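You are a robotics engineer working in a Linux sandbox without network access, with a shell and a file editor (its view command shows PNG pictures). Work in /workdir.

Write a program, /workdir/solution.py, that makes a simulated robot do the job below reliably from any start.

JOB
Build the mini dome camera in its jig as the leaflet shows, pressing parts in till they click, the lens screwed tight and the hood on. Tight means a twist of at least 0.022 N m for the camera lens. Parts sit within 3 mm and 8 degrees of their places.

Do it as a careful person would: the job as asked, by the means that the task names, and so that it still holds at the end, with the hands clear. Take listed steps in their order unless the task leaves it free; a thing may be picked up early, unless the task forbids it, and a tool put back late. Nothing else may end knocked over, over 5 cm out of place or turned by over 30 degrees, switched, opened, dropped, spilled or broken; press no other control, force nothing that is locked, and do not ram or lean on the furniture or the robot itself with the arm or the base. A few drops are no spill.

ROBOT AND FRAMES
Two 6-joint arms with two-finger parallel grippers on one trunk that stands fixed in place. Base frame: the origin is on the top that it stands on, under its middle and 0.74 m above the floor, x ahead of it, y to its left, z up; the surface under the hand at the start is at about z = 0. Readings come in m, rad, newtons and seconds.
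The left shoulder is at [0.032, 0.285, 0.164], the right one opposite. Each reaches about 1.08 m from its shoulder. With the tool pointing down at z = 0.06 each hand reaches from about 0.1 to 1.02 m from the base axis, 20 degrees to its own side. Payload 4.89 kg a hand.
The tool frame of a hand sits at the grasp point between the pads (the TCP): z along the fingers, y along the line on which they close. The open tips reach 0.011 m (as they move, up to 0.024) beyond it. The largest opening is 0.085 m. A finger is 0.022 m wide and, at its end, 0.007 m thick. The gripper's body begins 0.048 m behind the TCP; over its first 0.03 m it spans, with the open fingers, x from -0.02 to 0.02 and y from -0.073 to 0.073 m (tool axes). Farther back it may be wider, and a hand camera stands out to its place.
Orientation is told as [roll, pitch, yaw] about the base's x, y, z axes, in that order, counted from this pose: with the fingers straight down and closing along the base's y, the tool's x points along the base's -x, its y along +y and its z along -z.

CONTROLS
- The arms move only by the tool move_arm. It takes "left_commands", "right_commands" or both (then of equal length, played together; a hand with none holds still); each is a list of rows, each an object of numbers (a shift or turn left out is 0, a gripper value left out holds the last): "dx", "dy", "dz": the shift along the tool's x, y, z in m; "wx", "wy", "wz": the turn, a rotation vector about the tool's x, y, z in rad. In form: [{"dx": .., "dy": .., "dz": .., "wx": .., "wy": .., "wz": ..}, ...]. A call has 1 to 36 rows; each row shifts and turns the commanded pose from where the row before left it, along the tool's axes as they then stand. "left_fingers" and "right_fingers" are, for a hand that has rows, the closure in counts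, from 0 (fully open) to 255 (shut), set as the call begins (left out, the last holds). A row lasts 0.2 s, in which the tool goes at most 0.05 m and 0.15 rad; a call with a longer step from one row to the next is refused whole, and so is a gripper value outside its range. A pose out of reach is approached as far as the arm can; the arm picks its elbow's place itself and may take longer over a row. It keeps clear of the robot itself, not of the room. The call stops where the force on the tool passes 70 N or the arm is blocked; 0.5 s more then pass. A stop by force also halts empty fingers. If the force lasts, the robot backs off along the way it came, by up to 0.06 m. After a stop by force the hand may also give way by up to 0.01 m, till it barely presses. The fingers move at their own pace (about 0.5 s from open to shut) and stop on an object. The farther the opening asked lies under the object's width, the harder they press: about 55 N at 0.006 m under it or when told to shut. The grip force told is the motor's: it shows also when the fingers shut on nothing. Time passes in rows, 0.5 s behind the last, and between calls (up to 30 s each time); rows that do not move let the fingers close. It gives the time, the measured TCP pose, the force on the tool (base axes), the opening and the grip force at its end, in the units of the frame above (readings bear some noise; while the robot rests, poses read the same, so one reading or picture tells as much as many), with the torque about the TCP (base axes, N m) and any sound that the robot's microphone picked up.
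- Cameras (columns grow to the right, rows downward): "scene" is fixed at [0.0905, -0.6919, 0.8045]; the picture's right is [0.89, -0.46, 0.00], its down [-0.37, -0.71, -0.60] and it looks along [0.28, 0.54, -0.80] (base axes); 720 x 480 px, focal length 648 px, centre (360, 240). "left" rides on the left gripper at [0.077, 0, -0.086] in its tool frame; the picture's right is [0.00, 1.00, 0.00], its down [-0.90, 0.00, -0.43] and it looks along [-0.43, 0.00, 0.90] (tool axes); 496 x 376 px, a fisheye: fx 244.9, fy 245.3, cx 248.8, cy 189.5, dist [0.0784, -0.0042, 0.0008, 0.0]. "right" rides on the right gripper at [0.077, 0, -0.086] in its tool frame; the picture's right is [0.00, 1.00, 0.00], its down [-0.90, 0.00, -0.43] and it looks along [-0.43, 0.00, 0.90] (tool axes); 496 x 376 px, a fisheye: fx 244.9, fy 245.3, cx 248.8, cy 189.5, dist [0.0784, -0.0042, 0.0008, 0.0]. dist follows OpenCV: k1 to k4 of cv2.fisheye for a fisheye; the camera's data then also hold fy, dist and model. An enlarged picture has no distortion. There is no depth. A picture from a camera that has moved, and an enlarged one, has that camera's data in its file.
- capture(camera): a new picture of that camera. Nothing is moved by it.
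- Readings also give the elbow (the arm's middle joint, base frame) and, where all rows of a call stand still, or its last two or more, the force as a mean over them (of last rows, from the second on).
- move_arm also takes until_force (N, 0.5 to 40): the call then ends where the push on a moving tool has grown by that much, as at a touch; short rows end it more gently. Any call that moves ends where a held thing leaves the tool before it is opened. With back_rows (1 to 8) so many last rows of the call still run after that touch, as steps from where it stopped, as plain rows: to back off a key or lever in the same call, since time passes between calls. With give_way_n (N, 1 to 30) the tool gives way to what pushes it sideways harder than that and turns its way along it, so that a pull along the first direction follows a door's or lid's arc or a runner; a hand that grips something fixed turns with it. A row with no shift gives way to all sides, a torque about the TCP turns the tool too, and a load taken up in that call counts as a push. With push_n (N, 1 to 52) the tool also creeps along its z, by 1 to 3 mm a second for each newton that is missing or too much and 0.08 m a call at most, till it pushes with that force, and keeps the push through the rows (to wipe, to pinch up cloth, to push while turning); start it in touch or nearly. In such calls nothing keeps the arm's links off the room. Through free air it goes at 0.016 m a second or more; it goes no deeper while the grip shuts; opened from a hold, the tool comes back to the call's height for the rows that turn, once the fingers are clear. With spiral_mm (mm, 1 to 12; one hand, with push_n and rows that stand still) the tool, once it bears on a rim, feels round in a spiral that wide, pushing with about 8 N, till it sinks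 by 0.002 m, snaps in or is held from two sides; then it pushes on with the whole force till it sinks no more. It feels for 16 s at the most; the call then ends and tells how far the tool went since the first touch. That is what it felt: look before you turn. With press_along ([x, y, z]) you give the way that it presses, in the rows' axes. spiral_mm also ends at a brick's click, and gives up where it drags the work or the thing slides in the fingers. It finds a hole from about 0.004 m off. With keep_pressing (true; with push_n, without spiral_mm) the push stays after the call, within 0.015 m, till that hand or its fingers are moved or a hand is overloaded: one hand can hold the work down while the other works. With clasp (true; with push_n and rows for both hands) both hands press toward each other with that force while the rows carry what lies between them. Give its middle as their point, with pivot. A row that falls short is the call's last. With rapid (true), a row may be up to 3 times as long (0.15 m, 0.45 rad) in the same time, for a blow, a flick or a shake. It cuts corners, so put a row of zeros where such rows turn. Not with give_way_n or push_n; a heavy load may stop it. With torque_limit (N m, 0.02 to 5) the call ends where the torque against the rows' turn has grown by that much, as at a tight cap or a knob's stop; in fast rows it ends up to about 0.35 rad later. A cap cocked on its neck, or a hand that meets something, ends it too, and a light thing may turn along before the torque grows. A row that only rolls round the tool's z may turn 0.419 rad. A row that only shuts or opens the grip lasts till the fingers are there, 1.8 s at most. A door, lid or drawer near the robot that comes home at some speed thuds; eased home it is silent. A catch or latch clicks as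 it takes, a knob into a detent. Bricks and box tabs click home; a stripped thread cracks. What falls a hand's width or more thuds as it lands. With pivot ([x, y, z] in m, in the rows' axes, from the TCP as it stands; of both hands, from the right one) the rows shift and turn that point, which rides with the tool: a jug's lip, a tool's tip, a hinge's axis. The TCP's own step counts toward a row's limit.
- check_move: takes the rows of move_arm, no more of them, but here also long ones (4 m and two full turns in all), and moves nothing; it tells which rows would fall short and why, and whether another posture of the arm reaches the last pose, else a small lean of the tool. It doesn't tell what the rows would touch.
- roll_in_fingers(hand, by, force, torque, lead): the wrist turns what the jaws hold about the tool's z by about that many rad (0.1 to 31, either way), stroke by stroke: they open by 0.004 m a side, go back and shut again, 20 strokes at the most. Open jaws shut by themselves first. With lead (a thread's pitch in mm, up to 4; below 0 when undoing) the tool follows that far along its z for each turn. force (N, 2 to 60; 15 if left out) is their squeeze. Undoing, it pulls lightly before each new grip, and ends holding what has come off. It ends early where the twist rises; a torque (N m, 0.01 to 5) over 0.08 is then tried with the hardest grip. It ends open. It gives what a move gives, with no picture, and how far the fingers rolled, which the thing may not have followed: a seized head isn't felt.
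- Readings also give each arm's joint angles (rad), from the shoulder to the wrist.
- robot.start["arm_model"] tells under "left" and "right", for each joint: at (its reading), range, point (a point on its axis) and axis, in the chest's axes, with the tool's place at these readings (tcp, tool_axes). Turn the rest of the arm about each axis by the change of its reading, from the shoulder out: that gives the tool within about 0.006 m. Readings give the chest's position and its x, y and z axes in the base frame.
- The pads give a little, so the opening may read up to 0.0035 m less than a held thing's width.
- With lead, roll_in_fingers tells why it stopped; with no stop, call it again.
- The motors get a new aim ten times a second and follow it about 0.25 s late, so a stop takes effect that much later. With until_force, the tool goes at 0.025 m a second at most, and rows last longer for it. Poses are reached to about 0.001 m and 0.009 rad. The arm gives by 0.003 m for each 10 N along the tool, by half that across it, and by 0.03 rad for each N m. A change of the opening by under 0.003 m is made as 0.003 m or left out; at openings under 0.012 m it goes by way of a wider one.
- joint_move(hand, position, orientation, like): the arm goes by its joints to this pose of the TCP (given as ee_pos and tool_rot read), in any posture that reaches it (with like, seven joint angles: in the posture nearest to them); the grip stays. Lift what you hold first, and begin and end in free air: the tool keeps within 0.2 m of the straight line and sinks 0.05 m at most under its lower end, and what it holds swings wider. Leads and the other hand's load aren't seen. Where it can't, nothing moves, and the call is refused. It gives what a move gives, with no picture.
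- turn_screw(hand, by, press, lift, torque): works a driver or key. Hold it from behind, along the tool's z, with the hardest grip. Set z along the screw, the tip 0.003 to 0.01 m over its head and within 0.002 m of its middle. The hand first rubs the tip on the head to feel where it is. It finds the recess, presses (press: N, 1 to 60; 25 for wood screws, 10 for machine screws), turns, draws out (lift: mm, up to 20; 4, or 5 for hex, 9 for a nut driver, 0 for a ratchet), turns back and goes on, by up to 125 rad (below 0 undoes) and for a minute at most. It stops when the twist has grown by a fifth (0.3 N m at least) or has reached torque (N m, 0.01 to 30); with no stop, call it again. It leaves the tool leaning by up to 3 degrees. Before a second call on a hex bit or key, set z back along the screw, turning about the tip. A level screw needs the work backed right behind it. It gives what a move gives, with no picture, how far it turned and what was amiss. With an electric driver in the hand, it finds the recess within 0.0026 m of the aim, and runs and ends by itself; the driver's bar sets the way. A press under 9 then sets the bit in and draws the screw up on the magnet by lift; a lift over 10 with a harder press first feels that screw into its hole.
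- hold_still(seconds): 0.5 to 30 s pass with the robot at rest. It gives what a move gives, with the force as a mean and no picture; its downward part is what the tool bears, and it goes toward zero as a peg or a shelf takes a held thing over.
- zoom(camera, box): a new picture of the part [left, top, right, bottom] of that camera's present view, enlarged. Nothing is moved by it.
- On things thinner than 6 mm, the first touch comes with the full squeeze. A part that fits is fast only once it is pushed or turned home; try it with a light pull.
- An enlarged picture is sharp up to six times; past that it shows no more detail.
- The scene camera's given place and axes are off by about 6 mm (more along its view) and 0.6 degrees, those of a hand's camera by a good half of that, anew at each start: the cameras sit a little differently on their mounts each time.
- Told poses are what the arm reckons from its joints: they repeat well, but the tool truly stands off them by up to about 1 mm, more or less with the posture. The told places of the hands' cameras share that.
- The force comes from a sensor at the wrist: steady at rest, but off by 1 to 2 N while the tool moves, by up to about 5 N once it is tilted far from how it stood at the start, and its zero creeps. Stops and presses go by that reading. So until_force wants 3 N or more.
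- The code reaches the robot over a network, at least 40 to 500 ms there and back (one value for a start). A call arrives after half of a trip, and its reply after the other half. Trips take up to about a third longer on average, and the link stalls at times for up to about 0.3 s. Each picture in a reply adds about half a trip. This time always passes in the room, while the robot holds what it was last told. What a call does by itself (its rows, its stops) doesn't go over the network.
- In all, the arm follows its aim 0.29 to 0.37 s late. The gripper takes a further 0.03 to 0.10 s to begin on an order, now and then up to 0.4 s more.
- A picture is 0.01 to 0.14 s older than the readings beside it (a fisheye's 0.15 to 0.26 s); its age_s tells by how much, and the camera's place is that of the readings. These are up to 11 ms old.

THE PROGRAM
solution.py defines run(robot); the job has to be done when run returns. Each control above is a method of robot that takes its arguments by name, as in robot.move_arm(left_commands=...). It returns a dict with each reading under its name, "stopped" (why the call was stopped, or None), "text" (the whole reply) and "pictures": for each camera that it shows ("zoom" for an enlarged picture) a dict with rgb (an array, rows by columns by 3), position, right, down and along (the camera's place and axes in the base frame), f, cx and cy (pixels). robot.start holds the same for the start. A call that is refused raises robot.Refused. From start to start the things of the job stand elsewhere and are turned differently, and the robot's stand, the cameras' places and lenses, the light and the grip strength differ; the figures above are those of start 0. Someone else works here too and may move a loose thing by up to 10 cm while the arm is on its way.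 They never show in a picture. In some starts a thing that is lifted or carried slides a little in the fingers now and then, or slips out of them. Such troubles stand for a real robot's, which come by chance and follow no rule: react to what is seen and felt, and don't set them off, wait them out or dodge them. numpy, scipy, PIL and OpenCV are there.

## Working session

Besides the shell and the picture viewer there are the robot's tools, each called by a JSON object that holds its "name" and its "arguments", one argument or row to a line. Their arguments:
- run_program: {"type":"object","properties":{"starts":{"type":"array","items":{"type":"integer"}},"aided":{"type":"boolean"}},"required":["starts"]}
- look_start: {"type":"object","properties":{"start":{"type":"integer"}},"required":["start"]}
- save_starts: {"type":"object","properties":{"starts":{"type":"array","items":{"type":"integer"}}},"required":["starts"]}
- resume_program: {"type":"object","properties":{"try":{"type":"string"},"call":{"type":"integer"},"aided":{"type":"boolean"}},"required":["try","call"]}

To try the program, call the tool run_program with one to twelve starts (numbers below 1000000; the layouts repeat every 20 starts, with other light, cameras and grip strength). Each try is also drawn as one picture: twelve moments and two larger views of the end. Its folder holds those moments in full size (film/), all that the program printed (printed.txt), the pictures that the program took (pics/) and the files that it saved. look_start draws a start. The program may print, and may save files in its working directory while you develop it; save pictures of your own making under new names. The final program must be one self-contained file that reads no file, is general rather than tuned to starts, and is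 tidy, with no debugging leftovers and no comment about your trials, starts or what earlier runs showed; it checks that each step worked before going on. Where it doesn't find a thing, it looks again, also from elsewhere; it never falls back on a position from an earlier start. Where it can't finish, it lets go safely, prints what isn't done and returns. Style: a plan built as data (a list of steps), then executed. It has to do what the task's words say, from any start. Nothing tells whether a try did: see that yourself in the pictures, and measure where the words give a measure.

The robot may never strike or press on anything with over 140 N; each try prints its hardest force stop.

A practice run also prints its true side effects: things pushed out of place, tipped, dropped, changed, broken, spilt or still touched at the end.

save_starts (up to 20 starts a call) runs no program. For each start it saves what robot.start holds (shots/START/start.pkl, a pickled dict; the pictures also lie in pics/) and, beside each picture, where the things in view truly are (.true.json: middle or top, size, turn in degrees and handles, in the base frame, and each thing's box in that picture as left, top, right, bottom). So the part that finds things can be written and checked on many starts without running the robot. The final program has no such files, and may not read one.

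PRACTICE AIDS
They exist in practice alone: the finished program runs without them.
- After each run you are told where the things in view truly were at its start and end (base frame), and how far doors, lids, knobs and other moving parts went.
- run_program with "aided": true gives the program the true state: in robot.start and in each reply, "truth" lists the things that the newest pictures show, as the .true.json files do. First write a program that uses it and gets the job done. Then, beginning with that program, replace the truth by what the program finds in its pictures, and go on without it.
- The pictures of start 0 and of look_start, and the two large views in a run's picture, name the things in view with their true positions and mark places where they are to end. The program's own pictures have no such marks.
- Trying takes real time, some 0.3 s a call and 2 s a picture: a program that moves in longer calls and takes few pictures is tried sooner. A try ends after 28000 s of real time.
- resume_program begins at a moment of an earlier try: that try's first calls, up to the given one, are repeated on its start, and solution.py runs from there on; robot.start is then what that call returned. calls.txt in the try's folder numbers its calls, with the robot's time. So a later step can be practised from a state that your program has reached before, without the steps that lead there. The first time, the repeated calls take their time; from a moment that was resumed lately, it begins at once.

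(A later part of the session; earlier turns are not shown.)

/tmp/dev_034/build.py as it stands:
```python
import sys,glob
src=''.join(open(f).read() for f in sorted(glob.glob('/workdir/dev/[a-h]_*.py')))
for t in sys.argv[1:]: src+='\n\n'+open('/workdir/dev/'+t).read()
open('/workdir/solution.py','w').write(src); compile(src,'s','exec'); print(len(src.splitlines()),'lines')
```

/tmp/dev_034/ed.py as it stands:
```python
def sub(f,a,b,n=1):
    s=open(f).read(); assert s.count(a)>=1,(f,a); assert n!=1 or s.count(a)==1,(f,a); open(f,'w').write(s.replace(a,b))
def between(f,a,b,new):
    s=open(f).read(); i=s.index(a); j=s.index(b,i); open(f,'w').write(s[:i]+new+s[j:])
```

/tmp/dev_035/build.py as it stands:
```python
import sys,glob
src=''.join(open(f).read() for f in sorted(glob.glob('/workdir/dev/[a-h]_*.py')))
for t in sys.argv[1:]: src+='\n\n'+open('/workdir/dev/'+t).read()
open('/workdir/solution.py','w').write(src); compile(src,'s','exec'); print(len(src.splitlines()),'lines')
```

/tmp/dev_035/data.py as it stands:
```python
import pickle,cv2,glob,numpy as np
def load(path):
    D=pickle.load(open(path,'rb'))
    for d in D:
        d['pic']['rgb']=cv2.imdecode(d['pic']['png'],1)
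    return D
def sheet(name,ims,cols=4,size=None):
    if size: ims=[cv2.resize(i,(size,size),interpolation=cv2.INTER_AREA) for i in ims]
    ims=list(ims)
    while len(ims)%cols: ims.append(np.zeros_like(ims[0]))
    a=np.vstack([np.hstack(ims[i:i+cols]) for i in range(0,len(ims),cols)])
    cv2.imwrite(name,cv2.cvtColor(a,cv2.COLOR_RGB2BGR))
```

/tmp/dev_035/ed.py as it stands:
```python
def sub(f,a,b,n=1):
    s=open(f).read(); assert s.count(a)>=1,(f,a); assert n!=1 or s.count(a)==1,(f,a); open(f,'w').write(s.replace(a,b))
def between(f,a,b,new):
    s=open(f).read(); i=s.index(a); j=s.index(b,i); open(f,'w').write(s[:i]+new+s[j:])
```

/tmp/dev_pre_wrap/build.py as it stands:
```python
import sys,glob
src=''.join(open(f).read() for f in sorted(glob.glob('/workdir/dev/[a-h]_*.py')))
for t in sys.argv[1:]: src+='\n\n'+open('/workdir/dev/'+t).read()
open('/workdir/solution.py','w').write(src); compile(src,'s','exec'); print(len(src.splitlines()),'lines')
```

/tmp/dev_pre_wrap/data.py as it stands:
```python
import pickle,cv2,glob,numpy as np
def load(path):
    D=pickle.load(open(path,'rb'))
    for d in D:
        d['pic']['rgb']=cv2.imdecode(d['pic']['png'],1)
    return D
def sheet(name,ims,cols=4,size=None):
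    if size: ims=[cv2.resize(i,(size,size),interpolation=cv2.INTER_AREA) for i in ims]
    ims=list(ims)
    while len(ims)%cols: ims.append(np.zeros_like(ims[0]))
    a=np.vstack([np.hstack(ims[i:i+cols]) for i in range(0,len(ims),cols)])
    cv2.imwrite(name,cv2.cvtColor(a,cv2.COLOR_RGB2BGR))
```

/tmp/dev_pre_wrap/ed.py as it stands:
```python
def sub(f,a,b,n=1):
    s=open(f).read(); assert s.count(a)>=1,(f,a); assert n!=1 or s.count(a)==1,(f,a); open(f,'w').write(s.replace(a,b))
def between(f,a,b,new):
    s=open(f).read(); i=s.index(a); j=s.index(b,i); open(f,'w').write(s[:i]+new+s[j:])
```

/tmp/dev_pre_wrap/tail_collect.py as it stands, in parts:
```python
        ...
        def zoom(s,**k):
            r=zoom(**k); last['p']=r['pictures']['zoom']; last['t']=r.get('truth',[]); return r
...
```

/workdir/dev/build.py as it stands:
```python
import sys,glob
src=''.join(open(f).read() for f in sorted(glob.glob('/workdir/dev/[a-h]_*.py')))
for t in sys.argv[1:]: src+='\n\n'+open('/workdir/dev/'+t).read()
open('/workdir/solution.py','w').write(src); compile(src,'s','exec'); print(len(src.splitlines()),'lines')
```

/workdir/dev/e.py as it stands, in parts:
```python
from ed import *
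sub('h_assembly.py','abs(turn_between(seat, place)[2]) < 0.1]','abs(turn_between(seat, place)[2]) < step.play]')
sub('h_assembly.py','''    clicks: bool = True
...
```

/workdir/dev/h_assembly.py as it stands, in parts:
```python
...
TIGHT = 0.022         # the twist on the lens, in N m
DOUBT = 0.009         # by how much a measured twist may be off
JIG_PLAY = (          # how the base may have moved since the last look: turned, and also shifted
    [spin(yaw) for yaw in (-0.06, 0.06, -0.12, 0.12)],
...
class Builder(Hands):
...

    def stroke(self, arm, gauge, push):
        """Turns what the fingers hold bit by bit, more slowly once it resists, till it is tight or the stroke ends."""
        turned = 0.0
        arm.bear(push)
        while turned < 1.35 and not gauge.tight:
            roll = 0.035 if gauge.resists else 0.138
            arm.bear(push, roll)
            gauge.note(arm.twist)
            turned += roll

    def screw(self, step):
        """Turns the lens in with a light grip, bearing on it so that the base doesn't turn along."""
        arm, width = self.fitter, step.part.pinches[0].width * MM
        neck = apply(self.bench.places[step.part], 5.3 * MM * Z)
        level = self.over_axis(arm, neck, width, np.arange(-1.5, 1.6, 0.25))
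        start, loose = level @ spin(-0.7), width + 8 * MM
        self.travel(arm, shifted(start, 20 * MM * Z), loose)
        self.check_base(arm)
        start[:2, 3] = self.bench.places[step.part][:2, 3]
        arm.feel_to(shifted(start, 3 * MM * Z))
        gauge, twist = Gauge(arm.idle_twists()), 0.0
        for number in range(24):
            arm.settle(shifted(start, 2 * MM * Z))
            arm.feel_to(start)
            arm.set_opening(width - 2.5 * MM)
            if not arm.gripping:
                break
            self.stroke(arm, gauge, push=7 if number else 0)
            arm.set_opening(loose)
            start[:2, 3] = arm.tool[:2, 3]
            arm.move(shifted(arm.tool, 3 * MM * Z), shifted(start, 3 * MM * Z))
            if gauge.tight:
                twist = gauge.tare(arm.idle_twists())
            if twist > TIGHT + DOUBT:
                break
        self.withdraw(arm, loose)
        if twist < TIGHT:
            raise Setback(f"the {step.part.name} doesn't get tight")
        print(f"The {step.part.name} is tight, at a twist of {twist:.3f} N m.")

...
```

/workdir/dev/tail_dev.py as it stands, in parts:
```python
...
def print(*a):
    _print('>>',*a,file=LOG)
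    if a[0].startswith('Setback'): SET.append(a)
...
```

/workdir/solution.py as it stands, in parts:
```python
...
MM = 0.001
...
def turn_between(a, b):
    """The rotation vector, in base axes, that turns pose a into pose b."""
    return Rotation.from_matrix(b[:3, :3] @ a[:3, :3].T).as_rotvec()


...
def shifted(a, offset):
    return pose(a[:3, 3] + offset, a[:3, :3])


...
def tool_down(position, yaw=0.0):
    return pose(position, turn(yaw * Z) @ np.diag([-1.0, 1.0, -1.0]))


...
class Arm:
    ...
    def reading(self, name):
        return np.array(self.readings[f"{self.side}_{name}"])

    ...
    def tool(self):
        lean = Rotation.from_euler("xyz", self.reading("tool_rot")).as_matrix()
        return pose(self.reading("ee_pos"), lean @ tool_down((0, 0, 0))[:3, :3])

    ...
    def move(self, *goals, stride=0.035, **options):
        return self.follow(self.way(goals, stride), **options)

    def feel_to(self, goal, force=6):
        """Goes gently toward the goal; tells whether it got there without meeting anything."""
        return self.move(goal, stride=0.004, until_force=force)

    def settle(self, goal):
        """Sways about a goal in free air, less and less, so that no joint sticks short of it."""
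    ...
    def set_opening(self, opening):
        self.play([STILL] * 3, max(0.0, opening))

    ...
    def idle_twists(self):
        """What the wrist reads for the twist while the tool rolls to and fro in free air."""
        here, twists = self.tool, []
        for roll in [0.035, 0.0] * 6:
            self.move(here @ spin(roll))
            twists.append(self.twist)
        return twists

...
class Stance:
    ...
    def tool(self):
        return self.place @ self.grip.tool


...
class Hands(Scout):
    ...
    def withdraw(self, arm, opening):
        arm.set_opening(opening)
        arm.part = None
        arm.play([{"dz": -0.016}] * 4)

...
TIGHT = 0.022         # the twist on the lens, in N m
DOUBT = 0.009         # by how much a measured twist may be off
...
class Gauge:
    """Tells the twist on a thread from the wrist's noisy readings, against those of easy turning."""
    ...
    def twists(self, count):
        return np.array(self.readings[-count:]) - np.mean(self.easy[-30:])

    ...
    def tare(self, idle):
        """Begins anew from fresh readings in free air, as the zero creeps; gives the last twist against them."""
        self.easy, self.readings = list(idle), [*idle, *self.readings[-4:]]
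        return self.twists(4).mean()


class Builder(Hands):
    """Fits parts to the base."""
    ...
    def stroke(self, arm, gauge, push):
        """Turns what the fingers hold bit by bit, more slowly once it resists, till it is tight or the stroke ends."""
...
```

```bash
cd /workdir/dev; awk '$1>=575 && $1<=645{printf "%s:%.1f%s ",$1,$2-p,($4=="zoom"?"z":"")} {p=$2}' ../runs/064_start905/calls.txt; echo; sed -n 61,92p d_arms.py; d=$(ls -d ../runs/054*|head -1); tail -32 $d/solution.py
```

```text
575:2.2 576:3.8 577:2.7 578:2.8 579:1.5 580:1.9 581:1.6 582:1.6 583:1.5 584:1.6 585:1.6 586:1.5 587:1.5 588:1.6 589:1.6 590:1.5 591:1.5 592:1.5 593:1.6 594:2.4 595:3.8 596:2.7 597:1.6 598:1.9 599:1.6 600:1.5 601:1.6 602:1.5 603:1.6 604:1.5 605:1.6 606:1.5 607:1.6 608:1.5 609:1.6 610:1.6 611:1.5 612:1.5 613:1.6 614:1.5 615:1.6 616:2.2 617:3.7 618:2.8 619:2.8 620:2.7 621:1.6 622:1.5 623:1.6 624:1.5 625:1.6 626:1.5 627:1.6 628:1.5 629:1.6 630:1.5 631:1.6 632:1.5 633:1.6 634:1.5 635:1.5 636:1.6 637:1.5 638:2.2 639:3.7 640:2.8 641:2.7 642:1.6 643:1.9 644:1.5 645:1.6 
        self.camera_on_tool = inverse(self.tool) @ camera_pose(self.lens)
        self.shoulders = self.points[0] * np.array([[1, 1, 0], [1, -1, 0]])
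        self.mount, self.board_colour = np.eye(4), None
        self.blocked = []                          # tool poses that it didn't get to
        self.unloaded = np.zeros(3)                # what the wrist's force reads in free air
        self.part = self.grip = self.hold = None   # what the hand holds, how, and its pose in the tool's frame

    def reading(self, name):
        return np.array(self.readings[f"{self.side}_{name}"])

    @property
    def tool(self):
        lean = Rotation.from_euler("xyz", self.reading("tool_rot")).as_matrix()
        return pose(self.reading("ee_pos"), lean @ tool_down((0, 0, 0))[:3, :3])

    @property
    def opening(self):
        return float(self.reading("grip_width"))

    @property
    def gripping(self):
        return self.opening > 1.5 * MM and self.reading("gripper_force") > 5

    @property
    def load(self):
        return self.reading("contact_force") - self.unloaded

    @property
    def twist(self):
        return self.reading("ft_torque")[2]

    @property
    try: _run(Spy(robot))
    except KeyboardInterrupt: _print('WATCHDOG')
    except Exception: log(traceback.format_exc()); _print('CRASH')
    _print(*[l[3:].strip() for l in open('log.txt') if l.startswith('>>') and not l.endswith('is in.\n')],'fitted',len(H[0].bench.fitted)-1)


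def _run(robot):
    h=Builder(robot); arm=h.arms[1]; b=h.bench; S=dict(a=0,last=None)
    def see():
        arm.look(b.middle(LENS),0.03); PENDING.clear()
        r=tr(LENS)[1]-tr(SENSOR)[1]
        if S['last'] is not None: S['a']+=(S['last']-r+180)%360-180
        S['last']=r; return S['a']
    width=17*MM; loose=25*MM
    neck=apply(b.places[LENS],5.3*MM*Z)
    start=h.over_axis(arm,neck,width,np.arange(-1.5,1.6,0.25))@spin(-0.7); start[:2,3]=[.2448,-.1202]
    see()
    def grip():
        arm.settle(shifted(start,2*MM*Z)); arm.feel_to(start); arm.set_opening(width-2.5*MM)
    while S['a']<1020:
        grip(); left=min(1.38,np.radians(1026-S['a']))
        for _ in range(3): arm.bear(0,left/3)
        arm.set_opening(loose); start[:2,3]=arm.tool[:2,3]; arm.move(shifted(arm.tool,3*MM*Z),shifted(start,3*MM*Z)); log('AT',see())
    log('IDLE',np.mean(arm.idle_twists()))
    grip(); arm.bear(7); see()
    for k in range(4):
        n=0
        while n<2 and Spy.n<1100:
            arm.bear(7,0.035); t=arm.twist; log('P',k,1,see(),t,tr(PAN_RING)[1]); n+=S['a']>=1078
        while S['a']>1034 and Spy.n<1100:
            arm.bear(7,-0.07); t=arm.twist; log('P',k,-1,see(),t,tr(PAN_RING)[1])
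    arm.set_opening(loose); arm.move(shifted(arm.tool,3*MM*Z)); log('IDLE',np.mean(arm.idle_twists())); h.withdraw(arm,loose)
```

```bash
cd /workdir/dev; cat > tail_p905.py <<'E'
def run(robot):
    h=Builder(robot); arm=min(h.arms,key=lambda a:a.tool[2,3]); print(arm.side)
    width=17*MM; loose=25*MM
    def see():
        r=robot.zoom(camera=arm.side,box=[150,100,350,300]); T={t['name']:t for t in r['truth']}
        return [T.get(n,{}).get('yaw') for n in ('camera lens','image sensor','pan ring','round circuit board')]
    start=tool_down(arm.tool[:3,3],turn_between(tool_down((0,0,0)),arm.tool)[2]+1.38)
    arm.move(shifted(arm.tool,3*MM*Z),shifted(start,3*MM*Z))
    idle=arm.idle_twists(); print('idle',np.round(np.mean(idle),3),np.round(np.std(idle),3),see())
    gauge,twist=Gauge(idle),0
    note=gauge.note; N=[0]
    def spy(r):
        note(r); print('  ',round(r-np.mean(idle),3),round(gauge.twists(1)[0],3),int(gauge.resists),int(gauge.tight),np.round(arm.load,0).tolist(),see() if N[0]>=3 else '')
    gauge.note=spy
    for N[0] in range(6):
        arm.settle(shifted(start,2*MM*Z)); arm.feel_to(start); arm.set_opening(width-2.5*MM)
        print('stroke',N[0],arm.reading('gripper_force'))
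        h.stroke(arm,gauge,7)
        arm.set_opening(loose); start[:2,3]=arm.tool[:2,3]
        arm.move(shifted(arm.tool,3*MM*Z),shifted(start,3*MM*Z)); print('after',see())
        if gauge.tight: twist=gauge.tare(arm.idle_twists()); print('twist',twist)
        if twist>TIGHT+DOUBT: break
    h.withdraw(arm,loose)
E
python3 build.py tail_p905.py
```

```text
1973 lines
```

{"name": "resume_program", "arguments": {
  "try": "064_start905",
  "call": 594,
  "aided": true
}}

```text
start 905: the program crashed; ended at 1303 s after 0 calls; force stops 0; side effects: none; picture: runs/065_start905/film.png
truly, at the start (base frame, m): sealing ring middle [0.42, 0.215, 0.018], turned -90.0 degrees; infrared lamp ring middle [0.4, -0.25, 0.021], turned -90.0 degrees; dome liner middle [0.326, -0.35, 0.022], turned -78.0 degrees; round circuit board middle [0.42, 0.08, 0.025], turned -70.0 degrees; power module middle [0.52, 0.259, 0.003], turned -166.0 degrees; speaker middle [0.291, 0.076, 0.015], turned 6.0 degrees; microphone middle [0.313, 0.243, 0.012], turned -172.0 degrees; pan ring middle [0.305, -0.195, 0.024], turned -75.0 degrees; camera eyeball middle [0.484, -0.314, 0.022], turned 70.0 degrees; image sensor middle [0.49, -0.258, 0.017], turned -53.0 degrees; camera lens middle [0.493, 0.003, 0.016], turned 93.0 degrees; mini dome hood middle [0.446, -0.091, 0.047], turned 66.0 degrees; dome leaflet middle [0.629, -0.04, 0.133], turned -91.0 degrees; dome kit board middle [0.355, -0.07, 0.011], turned -90.0 degrees; mini dome base middle [0.302, -0.07, 0.024], turned -90.0 degrees; teal t-shirt middle [0.371, 0.614, 0.046], its own corners (two of the hem, then the upper outer ends) [[0.414, 0.712, 0.002], [0.395, 0.68, 0.001], [0.331, 0.71,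 0.031], [0.346, 0.71, 0.004]], the middle of its top edge [0.35, 0.555, 0.079], 12% lying open
truly, at the end (base frame, m): sealing ring middle [0.296, -0.069, 0.02], turned -102.0 degrees; infrared lamp ring middle [0.296, -0.07, 0.072], turned -126.0 degrees; dome liner middle [0.326, -0.35, 0.022], turned -78.0 degrees; round circuit board middle [0.296, -0.07, 0.029], turned -97.0 degrees; power module middle [0.292, -0.104, 0.032], turned 84.0 degrees; speaker middle [0.3, -0.037, 0.03], turned -5.0 degrees; microphone middle [0.322, -0.05, 0.031], turned 158.0 degrees; pan ring middle [0.296, -0.07, 0.05], turned -97.0 degrees; camera eyeball middle [0.296, -0.07, 0.055], turned 83.0 degrees; image sensor middle [0.296, -0.07, 0.072], turned -96.0 degrees; camera lens middle [0.296, -0.07, 0.083], turned -17.0 degrees; mini dome hood middle [0.446, -0.091, 0.047], turned 66.0 degrees; mini dome base middle [0.303, -0.071, 0.024], turned -97.0 degrees; dome kit board middle [0.355, -0.07, 0.011], turned -90.0 degrees; dome leaflet middle [0.629, -0.04, 0.133], turned -91.0 degrees
Traceback (most recent call last):
  File "solution.py", line 1952, in run
    h=Builder(robot); arm=min(h.arms,key=lambda a:a.tool[2,3]); print(arm.side)
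  File "solution.py", line 1710, in __init__
    super().__init__(robot)
    ~~~~~~~~~~~~~~~~^^^^^^^
  File "solution.py", line 1355, in __init__
    self.arms = [Arm(robot, self.readings, side) for side in ("left", "right")]
                 ~~~^^^^^^^^^^^^^^^^^^^^^^^^^^^^
  File "solution.py", line 695, in __init__
    self.lens = readings["pictures"][side]
                ~~~~~~~~~~~~~~~~~~~~^^^^^^
KeyError: 'left'
```

```bash
cd /workdir/dev; python3 - <<'E'
from ed import *
sub('tail_p905.py','''    h=Builder(robot);''','''    robot.start['pictures']={s:robot.capture(camera=s)['pictures'][s] for s in('left','right')}
    h=Builder(robot);''')
E
python3 build.py tail_p905.py
```

```text
1974 lines
```

{"name": "resume_program", "arguments": {
  "try": "064_start905",
  "call": 594,
  "aided": true
}}

```text
start 905: the program ran to its end; ended at 1494 s after 120 calls; force stops 0; side effects: none; picture: runs/066_start905/film.png
truly, at the start (base frame, m): sealing ring middle [0.42, 0.215, 0.018], turned -90.0 degrees; infrared lamp ring middle [0.4, -0.25, 0.021], turned -90.0 degrees; dome liner middle [0.326, -0.35, 0.022], turned -78.0 degrees; round circuit board middle [0.42, 0.08, 0.025], turned -70.0 degrees; power module middle [0.52, 0.259, 0.003], turned -166.0 degrees; speaker middle [0.291, 0.076, 0.015], turned 6.0 degrees; microphone middle [0.313, 0.243, 0.012], turned -172.0 degrees; pan ring middle [0.305, -0.195, 0.024], turned -75.0 degrees; camera eyeball middle [0.484, -0.314, 0.022], turned 70.0 degrees; image sensor middle [0.49, -0.258, 0.017], turned -53.0 degrees; camera lens middle [0.493, 0.003, 0.016], turned 93.0 degrees; mini dome hood middle [0.446, -0.091, 0.047], turned 66.0 degrees; dome leaflet middle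 [0.629, -0.04, 0.133], turned -91.0 degrees; dome kit board middle [0.355, -0.07, 0.011], turned -90.0 degrees; mini dome base middle [0.302, -0.07, 0.024], turned -90.0 degrees; teal t-shirt middle [0.371, 0.614, 0.046], its own corners (two of the hem, then the upper outer ends) [[0.414, 0.712, 0.002], [0.395, 0.68, 0.001], [0.331, 0.71, 0.031], [0.346, 0.71, 0.004]], the middle of its top edge [0.35, 0.555, 0.079], 12% lying open
truly, at the end (base frame, m): sealing ring middle [0.296, -0.069, 0.02], turned -102.0 degrees; infrared lamp ring middle [0.296, -0.069, 0.072], turned -127.0 degrees; dome liner middle [0.326, -0.35, 0.022], turned -78.0 degrees; round circuit board middle [0.296, -0.07, 0.029], turned -97.0 degrees; power module middle [0.292, -0.103, 0.032], turned 83.0 degrees; speaker middle [0.3, -0.037, 0.03], turned -6.0 degrees; microphone middle [0.322, -0.049, 0.031], turned 158.0 degrees; pan ring middle [0.296, -0.07, 0.05], turned -98.0 degrees; camera eyeball middle [0.296, -0.07, 0.055], turned 82.0 degrees; image sensor middle [0.296, -0.07, 0.072], turned -97.0 degrees; camera lens middle [0.296, -0.07, 0.082], turned 59.0 degrees; mini dome hood middle [0.446, -0.091, 0.047], turned 66.0 degrees; mini dome base middle [0.303, -0.071, 0.024], turned -97.0 degrees; dome kit board middle [0.355, -0.07, 0.011], turned -90.0 degrees; dome leaflet middle [0.629, -0.04, 0.133], turned -91.0 degrees
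left
idle 0.007 0.012 [-17.0, -96.0, -97.0, -97.0]
stroke 0 16.5
   0.003 0.003 1 0 [0.0, -1.0, 7.0] 
   0.003 0.003 0 0 [0.0, -0.0, 7.0] 
   0.013 0.012 0 0 [-1.0, 2.0, 8.0] 
   -0.007 -0.007 0 0 [0.0, -1.0, 5.0] 
   0.003 0.003 0 0 [-0.0, -0.0, 7.0] 
   -0.007 -0.007 0 0 [-1.0, 1.0, 7.0] 
   -0.007 -0.006 0 0 [0.0, -1.0, 7.0] 
   -0.007 -0.006 0 0 [0.0, -1.0, 7.0] 
   -0.007 -0.006 0 0 [-2.0, 1.0, 8.0] 
   0.013 0.014 1 0 [0.0, -1.0, 7.0] 
   0.003 0.003 1 0 [-1.0, 1.0, 7.0] 
   0.013 0.014 1 0 [-0.0, -0.0, 7.0] 
   0.003 0.003 1 0 [0.0, -1.0, 7.0] 
   -0.007 -0.007 0 0 [-1.0, 1.0, 7.0] 
   0.013 0.013 0 0 [-0.0, -1.0, 7.0] 
after [-101.0, -96.0, -97.0, -97.0]
stroke 1 15.9
   0.013 0.012 0 0 [-1.0, 1.0, 6.0] 
   -0.007 -0.007 0 0 [-0.0, -0.0, 7.0] 
   0.033 0.031 1 0 [-0.0, -1.0, 6.0] 
   0.023 0.021 1 0 [-1.0, 2.0, 7.0] 
   0.023 0.021 1 0 [-1.0, -0.0, 6.0] 
   0.003 0.001 1 0 [-0.0, -1.0, 7.0] 
   0.013 0.011 0 0 [0.0, -1.0, 7.0] 
   -0.007 -0.008 0 0 [-1.0, 1.0, 8.0] 
   0.013 0.011 0 0 [0.0, -0.0, 7.0] 
   0.003 0.001 0 0 [0.0, -1.0, 7.0] 
   0.013 0.011 0 0 [-0.0, -1.0, 7.0] 
   -0.007 -0.009 0 0 [0.0, -1.0, 7.0] 
   0.013 0.011 0 0 [0.0, -1.0, 6.0] 
after [-180.0, -96.0, -97.0, -97.0]
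stroke 2 16.0
   0.003 0.001 0 0 [-1.0, 2.0, 7.0] 
   0.003 0.001 0 0 [0.0, -0.0, 5.0] 
   0.013 0.01 0 0 [0.0, 0.0, 7.0] 
   0.013 0.009 0 0 [-1.0, 2.0, 7.0] 
   0.003 -0.001 0 0 [0.0, -0.0, 6.0] 
   0.013 0.008 0 0 [1.0, -1.0, 6.0] 
   0.003 -0.002 0 0 [-1.0, 1.0, 7.0] 
   -0.007 -0.012 0 0 [0.0, -1.0, 7.0] 
   -0.007 -0.011 0 0 [1.0, -1.0, 7.0] 
   -0.017 -0.021 0 0 [0.0, -0.0, 6.0] 
after [101.0, -96.0, -97.0, -97.0]
stroke 3 15.8
   0.003 -0.001 0 0 [-1.0, 1.0, 6.0] [93.0, -96.0, -97.0, -97.0]
   0.003 -0.0 0 0 [-0.0, 1.0, 5.0] [86.0, -96.0, -97.0, -97.0]
   0.043 0.039 1 0 [0.0, -1.0, 7.0] [77.0, -96.0, -97.0, -97.0]
   0.033 0.029 1 0 [0.0, -1.0, 7.0] [75.0, -96.0, -97.0, -97.0]
   0.013 0.009 1 0 [-1.0, 2.0, 8.0] [73.0, -96.0, -97.0, -97.0]
   0.013 0.009 0 0 [0.0, -1.0, 8.0] [71.0, -96.0, -97.0, -97.0]
   0.023 0.018 1 0 [0.0, -1.0, 7.0] [64.0, -96.0, -97.0, -97.0]
   0.033 0.028 1 0 [-1.0, 1.0, 6.0] [62.0, -96.0, -97.0, -97.0]
   0.063 0.058 1 0 [0.0, -1.0, 8.0] [60.0, -97.0, -97.0, -97.0]
   0.083 0.078 1 1 [-1.0, 1.0, 7.0] [58.0, -98.0, -98.0, -97.0]
after [59.0, -97.0, -98.0, -97.0]
twist 0.055
```

```bash
cd /workdir/dev; cat > simgauge.py <<'E'
from tools import *
rng=np.random.default_rng(0)
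def sim(slow_from,sigma,top):
    th=rng.uniform(-40,0); z=[0.0]
    def read(t):
        z[0]+=rng.normal()*0.0005
        return round(t+z[0]+rng.normal()*sigma,2)
    def true(): return 0.07 if th>1080 else max(0,(th-1048)/32*top)
    g=Gauge([read(0) for _ in range(12)]); twist=0
    for n in range(24):
        turned=0
        while turned<1.35 and not g.tight:
            roll=0.035 if g.resists or n>=slow_from else 0.138
            th+=np.degrees(roll); turned+=roll; g.note(read(true()))
        if g.tight: twist=g.tare([read(0) for _ in range(12)])
        if twist>TIGHT+DOUBT: break
    return th-1080
for sigma,top in ((0.011,0.045),(0.011,0.035),(0.016,0.045)):
    for s in (99,12):
        o=np.array([sim(s,sigma,top) for _ in range(1200)])
        print(sigma,top,s,'pct',np.percentile(o,[0,1,10,50,90,99,100]).round(1),'over 6/10',(o>6).mean().round(3),(o>10).mean().round(3),'loose',((o+32)/32*top<0.022).mean())
E
python3 simgauge.py
```

```text
0.011 0.045 99 pct [-11.8  -9.1  -5.4  -0.    2.    4.    6.4] over 6/10 0.001 0.0 loose 0.0
0.011 0.045 12 pct [-17.  -11.5  -6.4  -0.7   1.7   3.6   6.4] over 6/10 0.001 0.0 loose 0.0016666666666666668
0.011 0.035 99 pct [-12.2  -5.2   0.    1.5   3.7   8.4  11.7] over 6/10 0.029 0.007 loose 0.0008333333333333334
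0.011 0.035 12 pct [-7.8 -5.5 -0.7  1.2  3.3  4.7  6. ] over 6/10 0.0 0.0 loose 0.0
0.016 0.045 99 pct [-17.2 -12.9  -6.8   0.1   3.2   7.1  12.7] over 6/10 0.018 0.002 loose 0.0033333333333333335
0.016 0.045 12 pct [-439.5  -14.8   -8.6   -1.4    2.2    4.9    9.2] over 6/10 0.003 0.0 loose 0.0033333333333333335
```

```bash
cd /workdir/dev; python3 - <<'E'
s=open('simgauge.py').read()
s=s[:s.index('for sigma,top in')].replace('def sim(slow_from,sigma,top):','def sim(slow_from,sigma,top,DOUBT):')+'''for sigma,top in ((0.011,0.045),(0.011,0.035),(0.016,0.045),(0.016,0.035)):
    for s,d in ((99,.009),(12,.009),(12,.013),(12,.016)):
        o=np.array([sim(s,sigma,top,d) for _ in range(2000)])
        print(sigma,top,s,d,'pct',np.percentile(o,[0,1,10,50,90,99,100]).round(1),'over 6/10',(o>6).mean().round(3),(o>10).mean().round(4),'loose',((o+32)/32*top<0.022).mean(),flush=True)
'''
open('simgauge.py','w').write(s)
E
timeout 560 python3 simgauge.py
```

```text
0.011 0.045 99 0.009 pct [-11.8  -9.1  -5.3   0.    2.    4.    6.9] over 6/10 0.002 0.0 loose 0.0
0.011 0.045 12 0.009 pct [-15.6 -11.3  -6.7  -0.8   1.7   3.5   6.7] over 6/10 0.001 0.0 loose 0.0
0.011 0.045 12 0.013 pct [-15.4 -10.2  -5.5  -0.    1.9   3.7   5.8] over 6/10 0.0 0.0 loose 0.0
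0.011 0.045 12 0.016 pct [-12.4  -9.6  -4.5   0.4   2.3   3.9   6. ] over 6/10 0.0 0.0 loose 0.0
0.011 0.035 99 0.009 pct [-9.9 -5.6  0.1  1.4  3.8  7.8 12.8] over 6/10 0.028 0.0035 loose 0.0
0.011 0.035 12 0.009 pct [-14.2  -6.3  -0.8   1.2   3.3   4.7   6.6] over 6/10 0.001 0.0 loose 0.002
0.011 0.035 12 0.013 pct [-8.6 -4.9  0.1  1.4  3.5  5.5  8. ] over 6/10 0.002 0.0 loose 0.0
0.011 0.035 12 0.016 pct [-8.5 -3.1  0.2  1.6  3.7  5.6  7.9] over 6/10 0.003 0.0 loose 0.0
0.016 0.045 99 0.009 pct [-16.9 -12.2  -6.7   0.2   3.3   7.6  13.4] over 6/10 0.022 0.002 loose 0.0015
0.016 0.045 12 0.009 pct [-88.9 -14.3  -8.6  -1.5   2.3   5.1   9.9] over 6/10 0.003 0.0 loose 0.0035
0.016 0.045 12 0.013 pct [-20.2 -13.6  -7.6  -0.4   2.7   5.3   9.7] over 6/10 0.006 0.0 loose 0.003
0.016 0.045 12 0.016 pct [-17.3 -12.8  -6.9   0.3   3.1   5.5  10.4] over 6/10 0.006 0.0005 loose 0.001
0.016 0.035 99 0.009 pct [-1077.5    -9.1    -1.9     1.9     5.7    10.7    16.7] over 6/10 0.09 0.0195 loose 0.0035
0.016 0.035 12 0.009 pct [-19.5 -11.4  -4.    1.3   3.8   6.1   9.8] over 6/10 0.011 0.0 loose 0.008
0.016 0.035 12 0.013 pct [-45.2 -10.7  -3.1   1.4   4.    6.9   9.8] over 6/10 0.018 0.0 loose 0.007
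0.016 0.035 12 0.016 pct [-15.3  -8.5  -1.2   1.8   4.4   7.3  13.4] over 6/10 0.028 0.002 loose 0.0025
```

```bash
cd /workdir/dev; python3 - <<'E'
from ed import *
f='h_assembly.py'
sub(f,'''DOUBT = 0.009         # by how much a measured twist may be off
''','''DOUBT = 0.014         # by how much a measured twist may be off
FREE_STROKES = 12     # after these, the lens nears the end of its three turns of thread
''')
sub(f,'''    def stroke(self, arm, gauge, push):
        """Turns what the fingers hold bit by bit, more slowly once it resists, till it is tight or the stroke ends."""''','''    def stroke(self, arm, gauge, push, slowly):
        """Turns what the fingers hold bit by bit, always slowly if it resists, till it is tight or the stroke ends."""''')
sub(f,'roll = 0.035 if gauge.resists else 0.138','roll = 0.035 if slowly or gauge.resists else 0.138')
sub(f,'self.stroke(arm, gauge, push=7 if number else 0)','self.stroke(arm, gauge, push=7 if number else 0, slowly=number >= FREE_STROKES)')
E
python3 build.py; cp ../solution.py solution_067.txt; diff solution_063.txt solution_067.txt; awk 'length>120' ../solution.py
```

```text
1949 lines
1655c1655,1656
< DOUBT = 0.009         # by how much a measured twist may be off
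---
> DOUBT = 0.014         # by how much a measured twist may be off
> FREE_STROKES = 12     # after these, the lens nears the end of its three turns of thread
1845,1846c1846,1847
<     def stroke(self, arm, gauge, push):
<         """Turns what the fingers hold bit by bit, more slowly once it resists, till it is tight or the stroke ends."""
---
>     def stroke(self, arm, gauge, push, slowly):
>         """Turns what the fingers hold bit by bit, always slowly if it resists, till it is tight or the stroke ends."""
1850c1851
<             roll = 0.035 if gauge.resists else 0.138
---
>             roll = 0.035 if slowly or gauge.resists else 0.138
1872c1873
<             self.stroke(arm, gauge, push=7 if number else 0)
---
>             self.stroke(arm, gauge, push=7 if number else 0, slowly=number >= FREE_STROKES)
```

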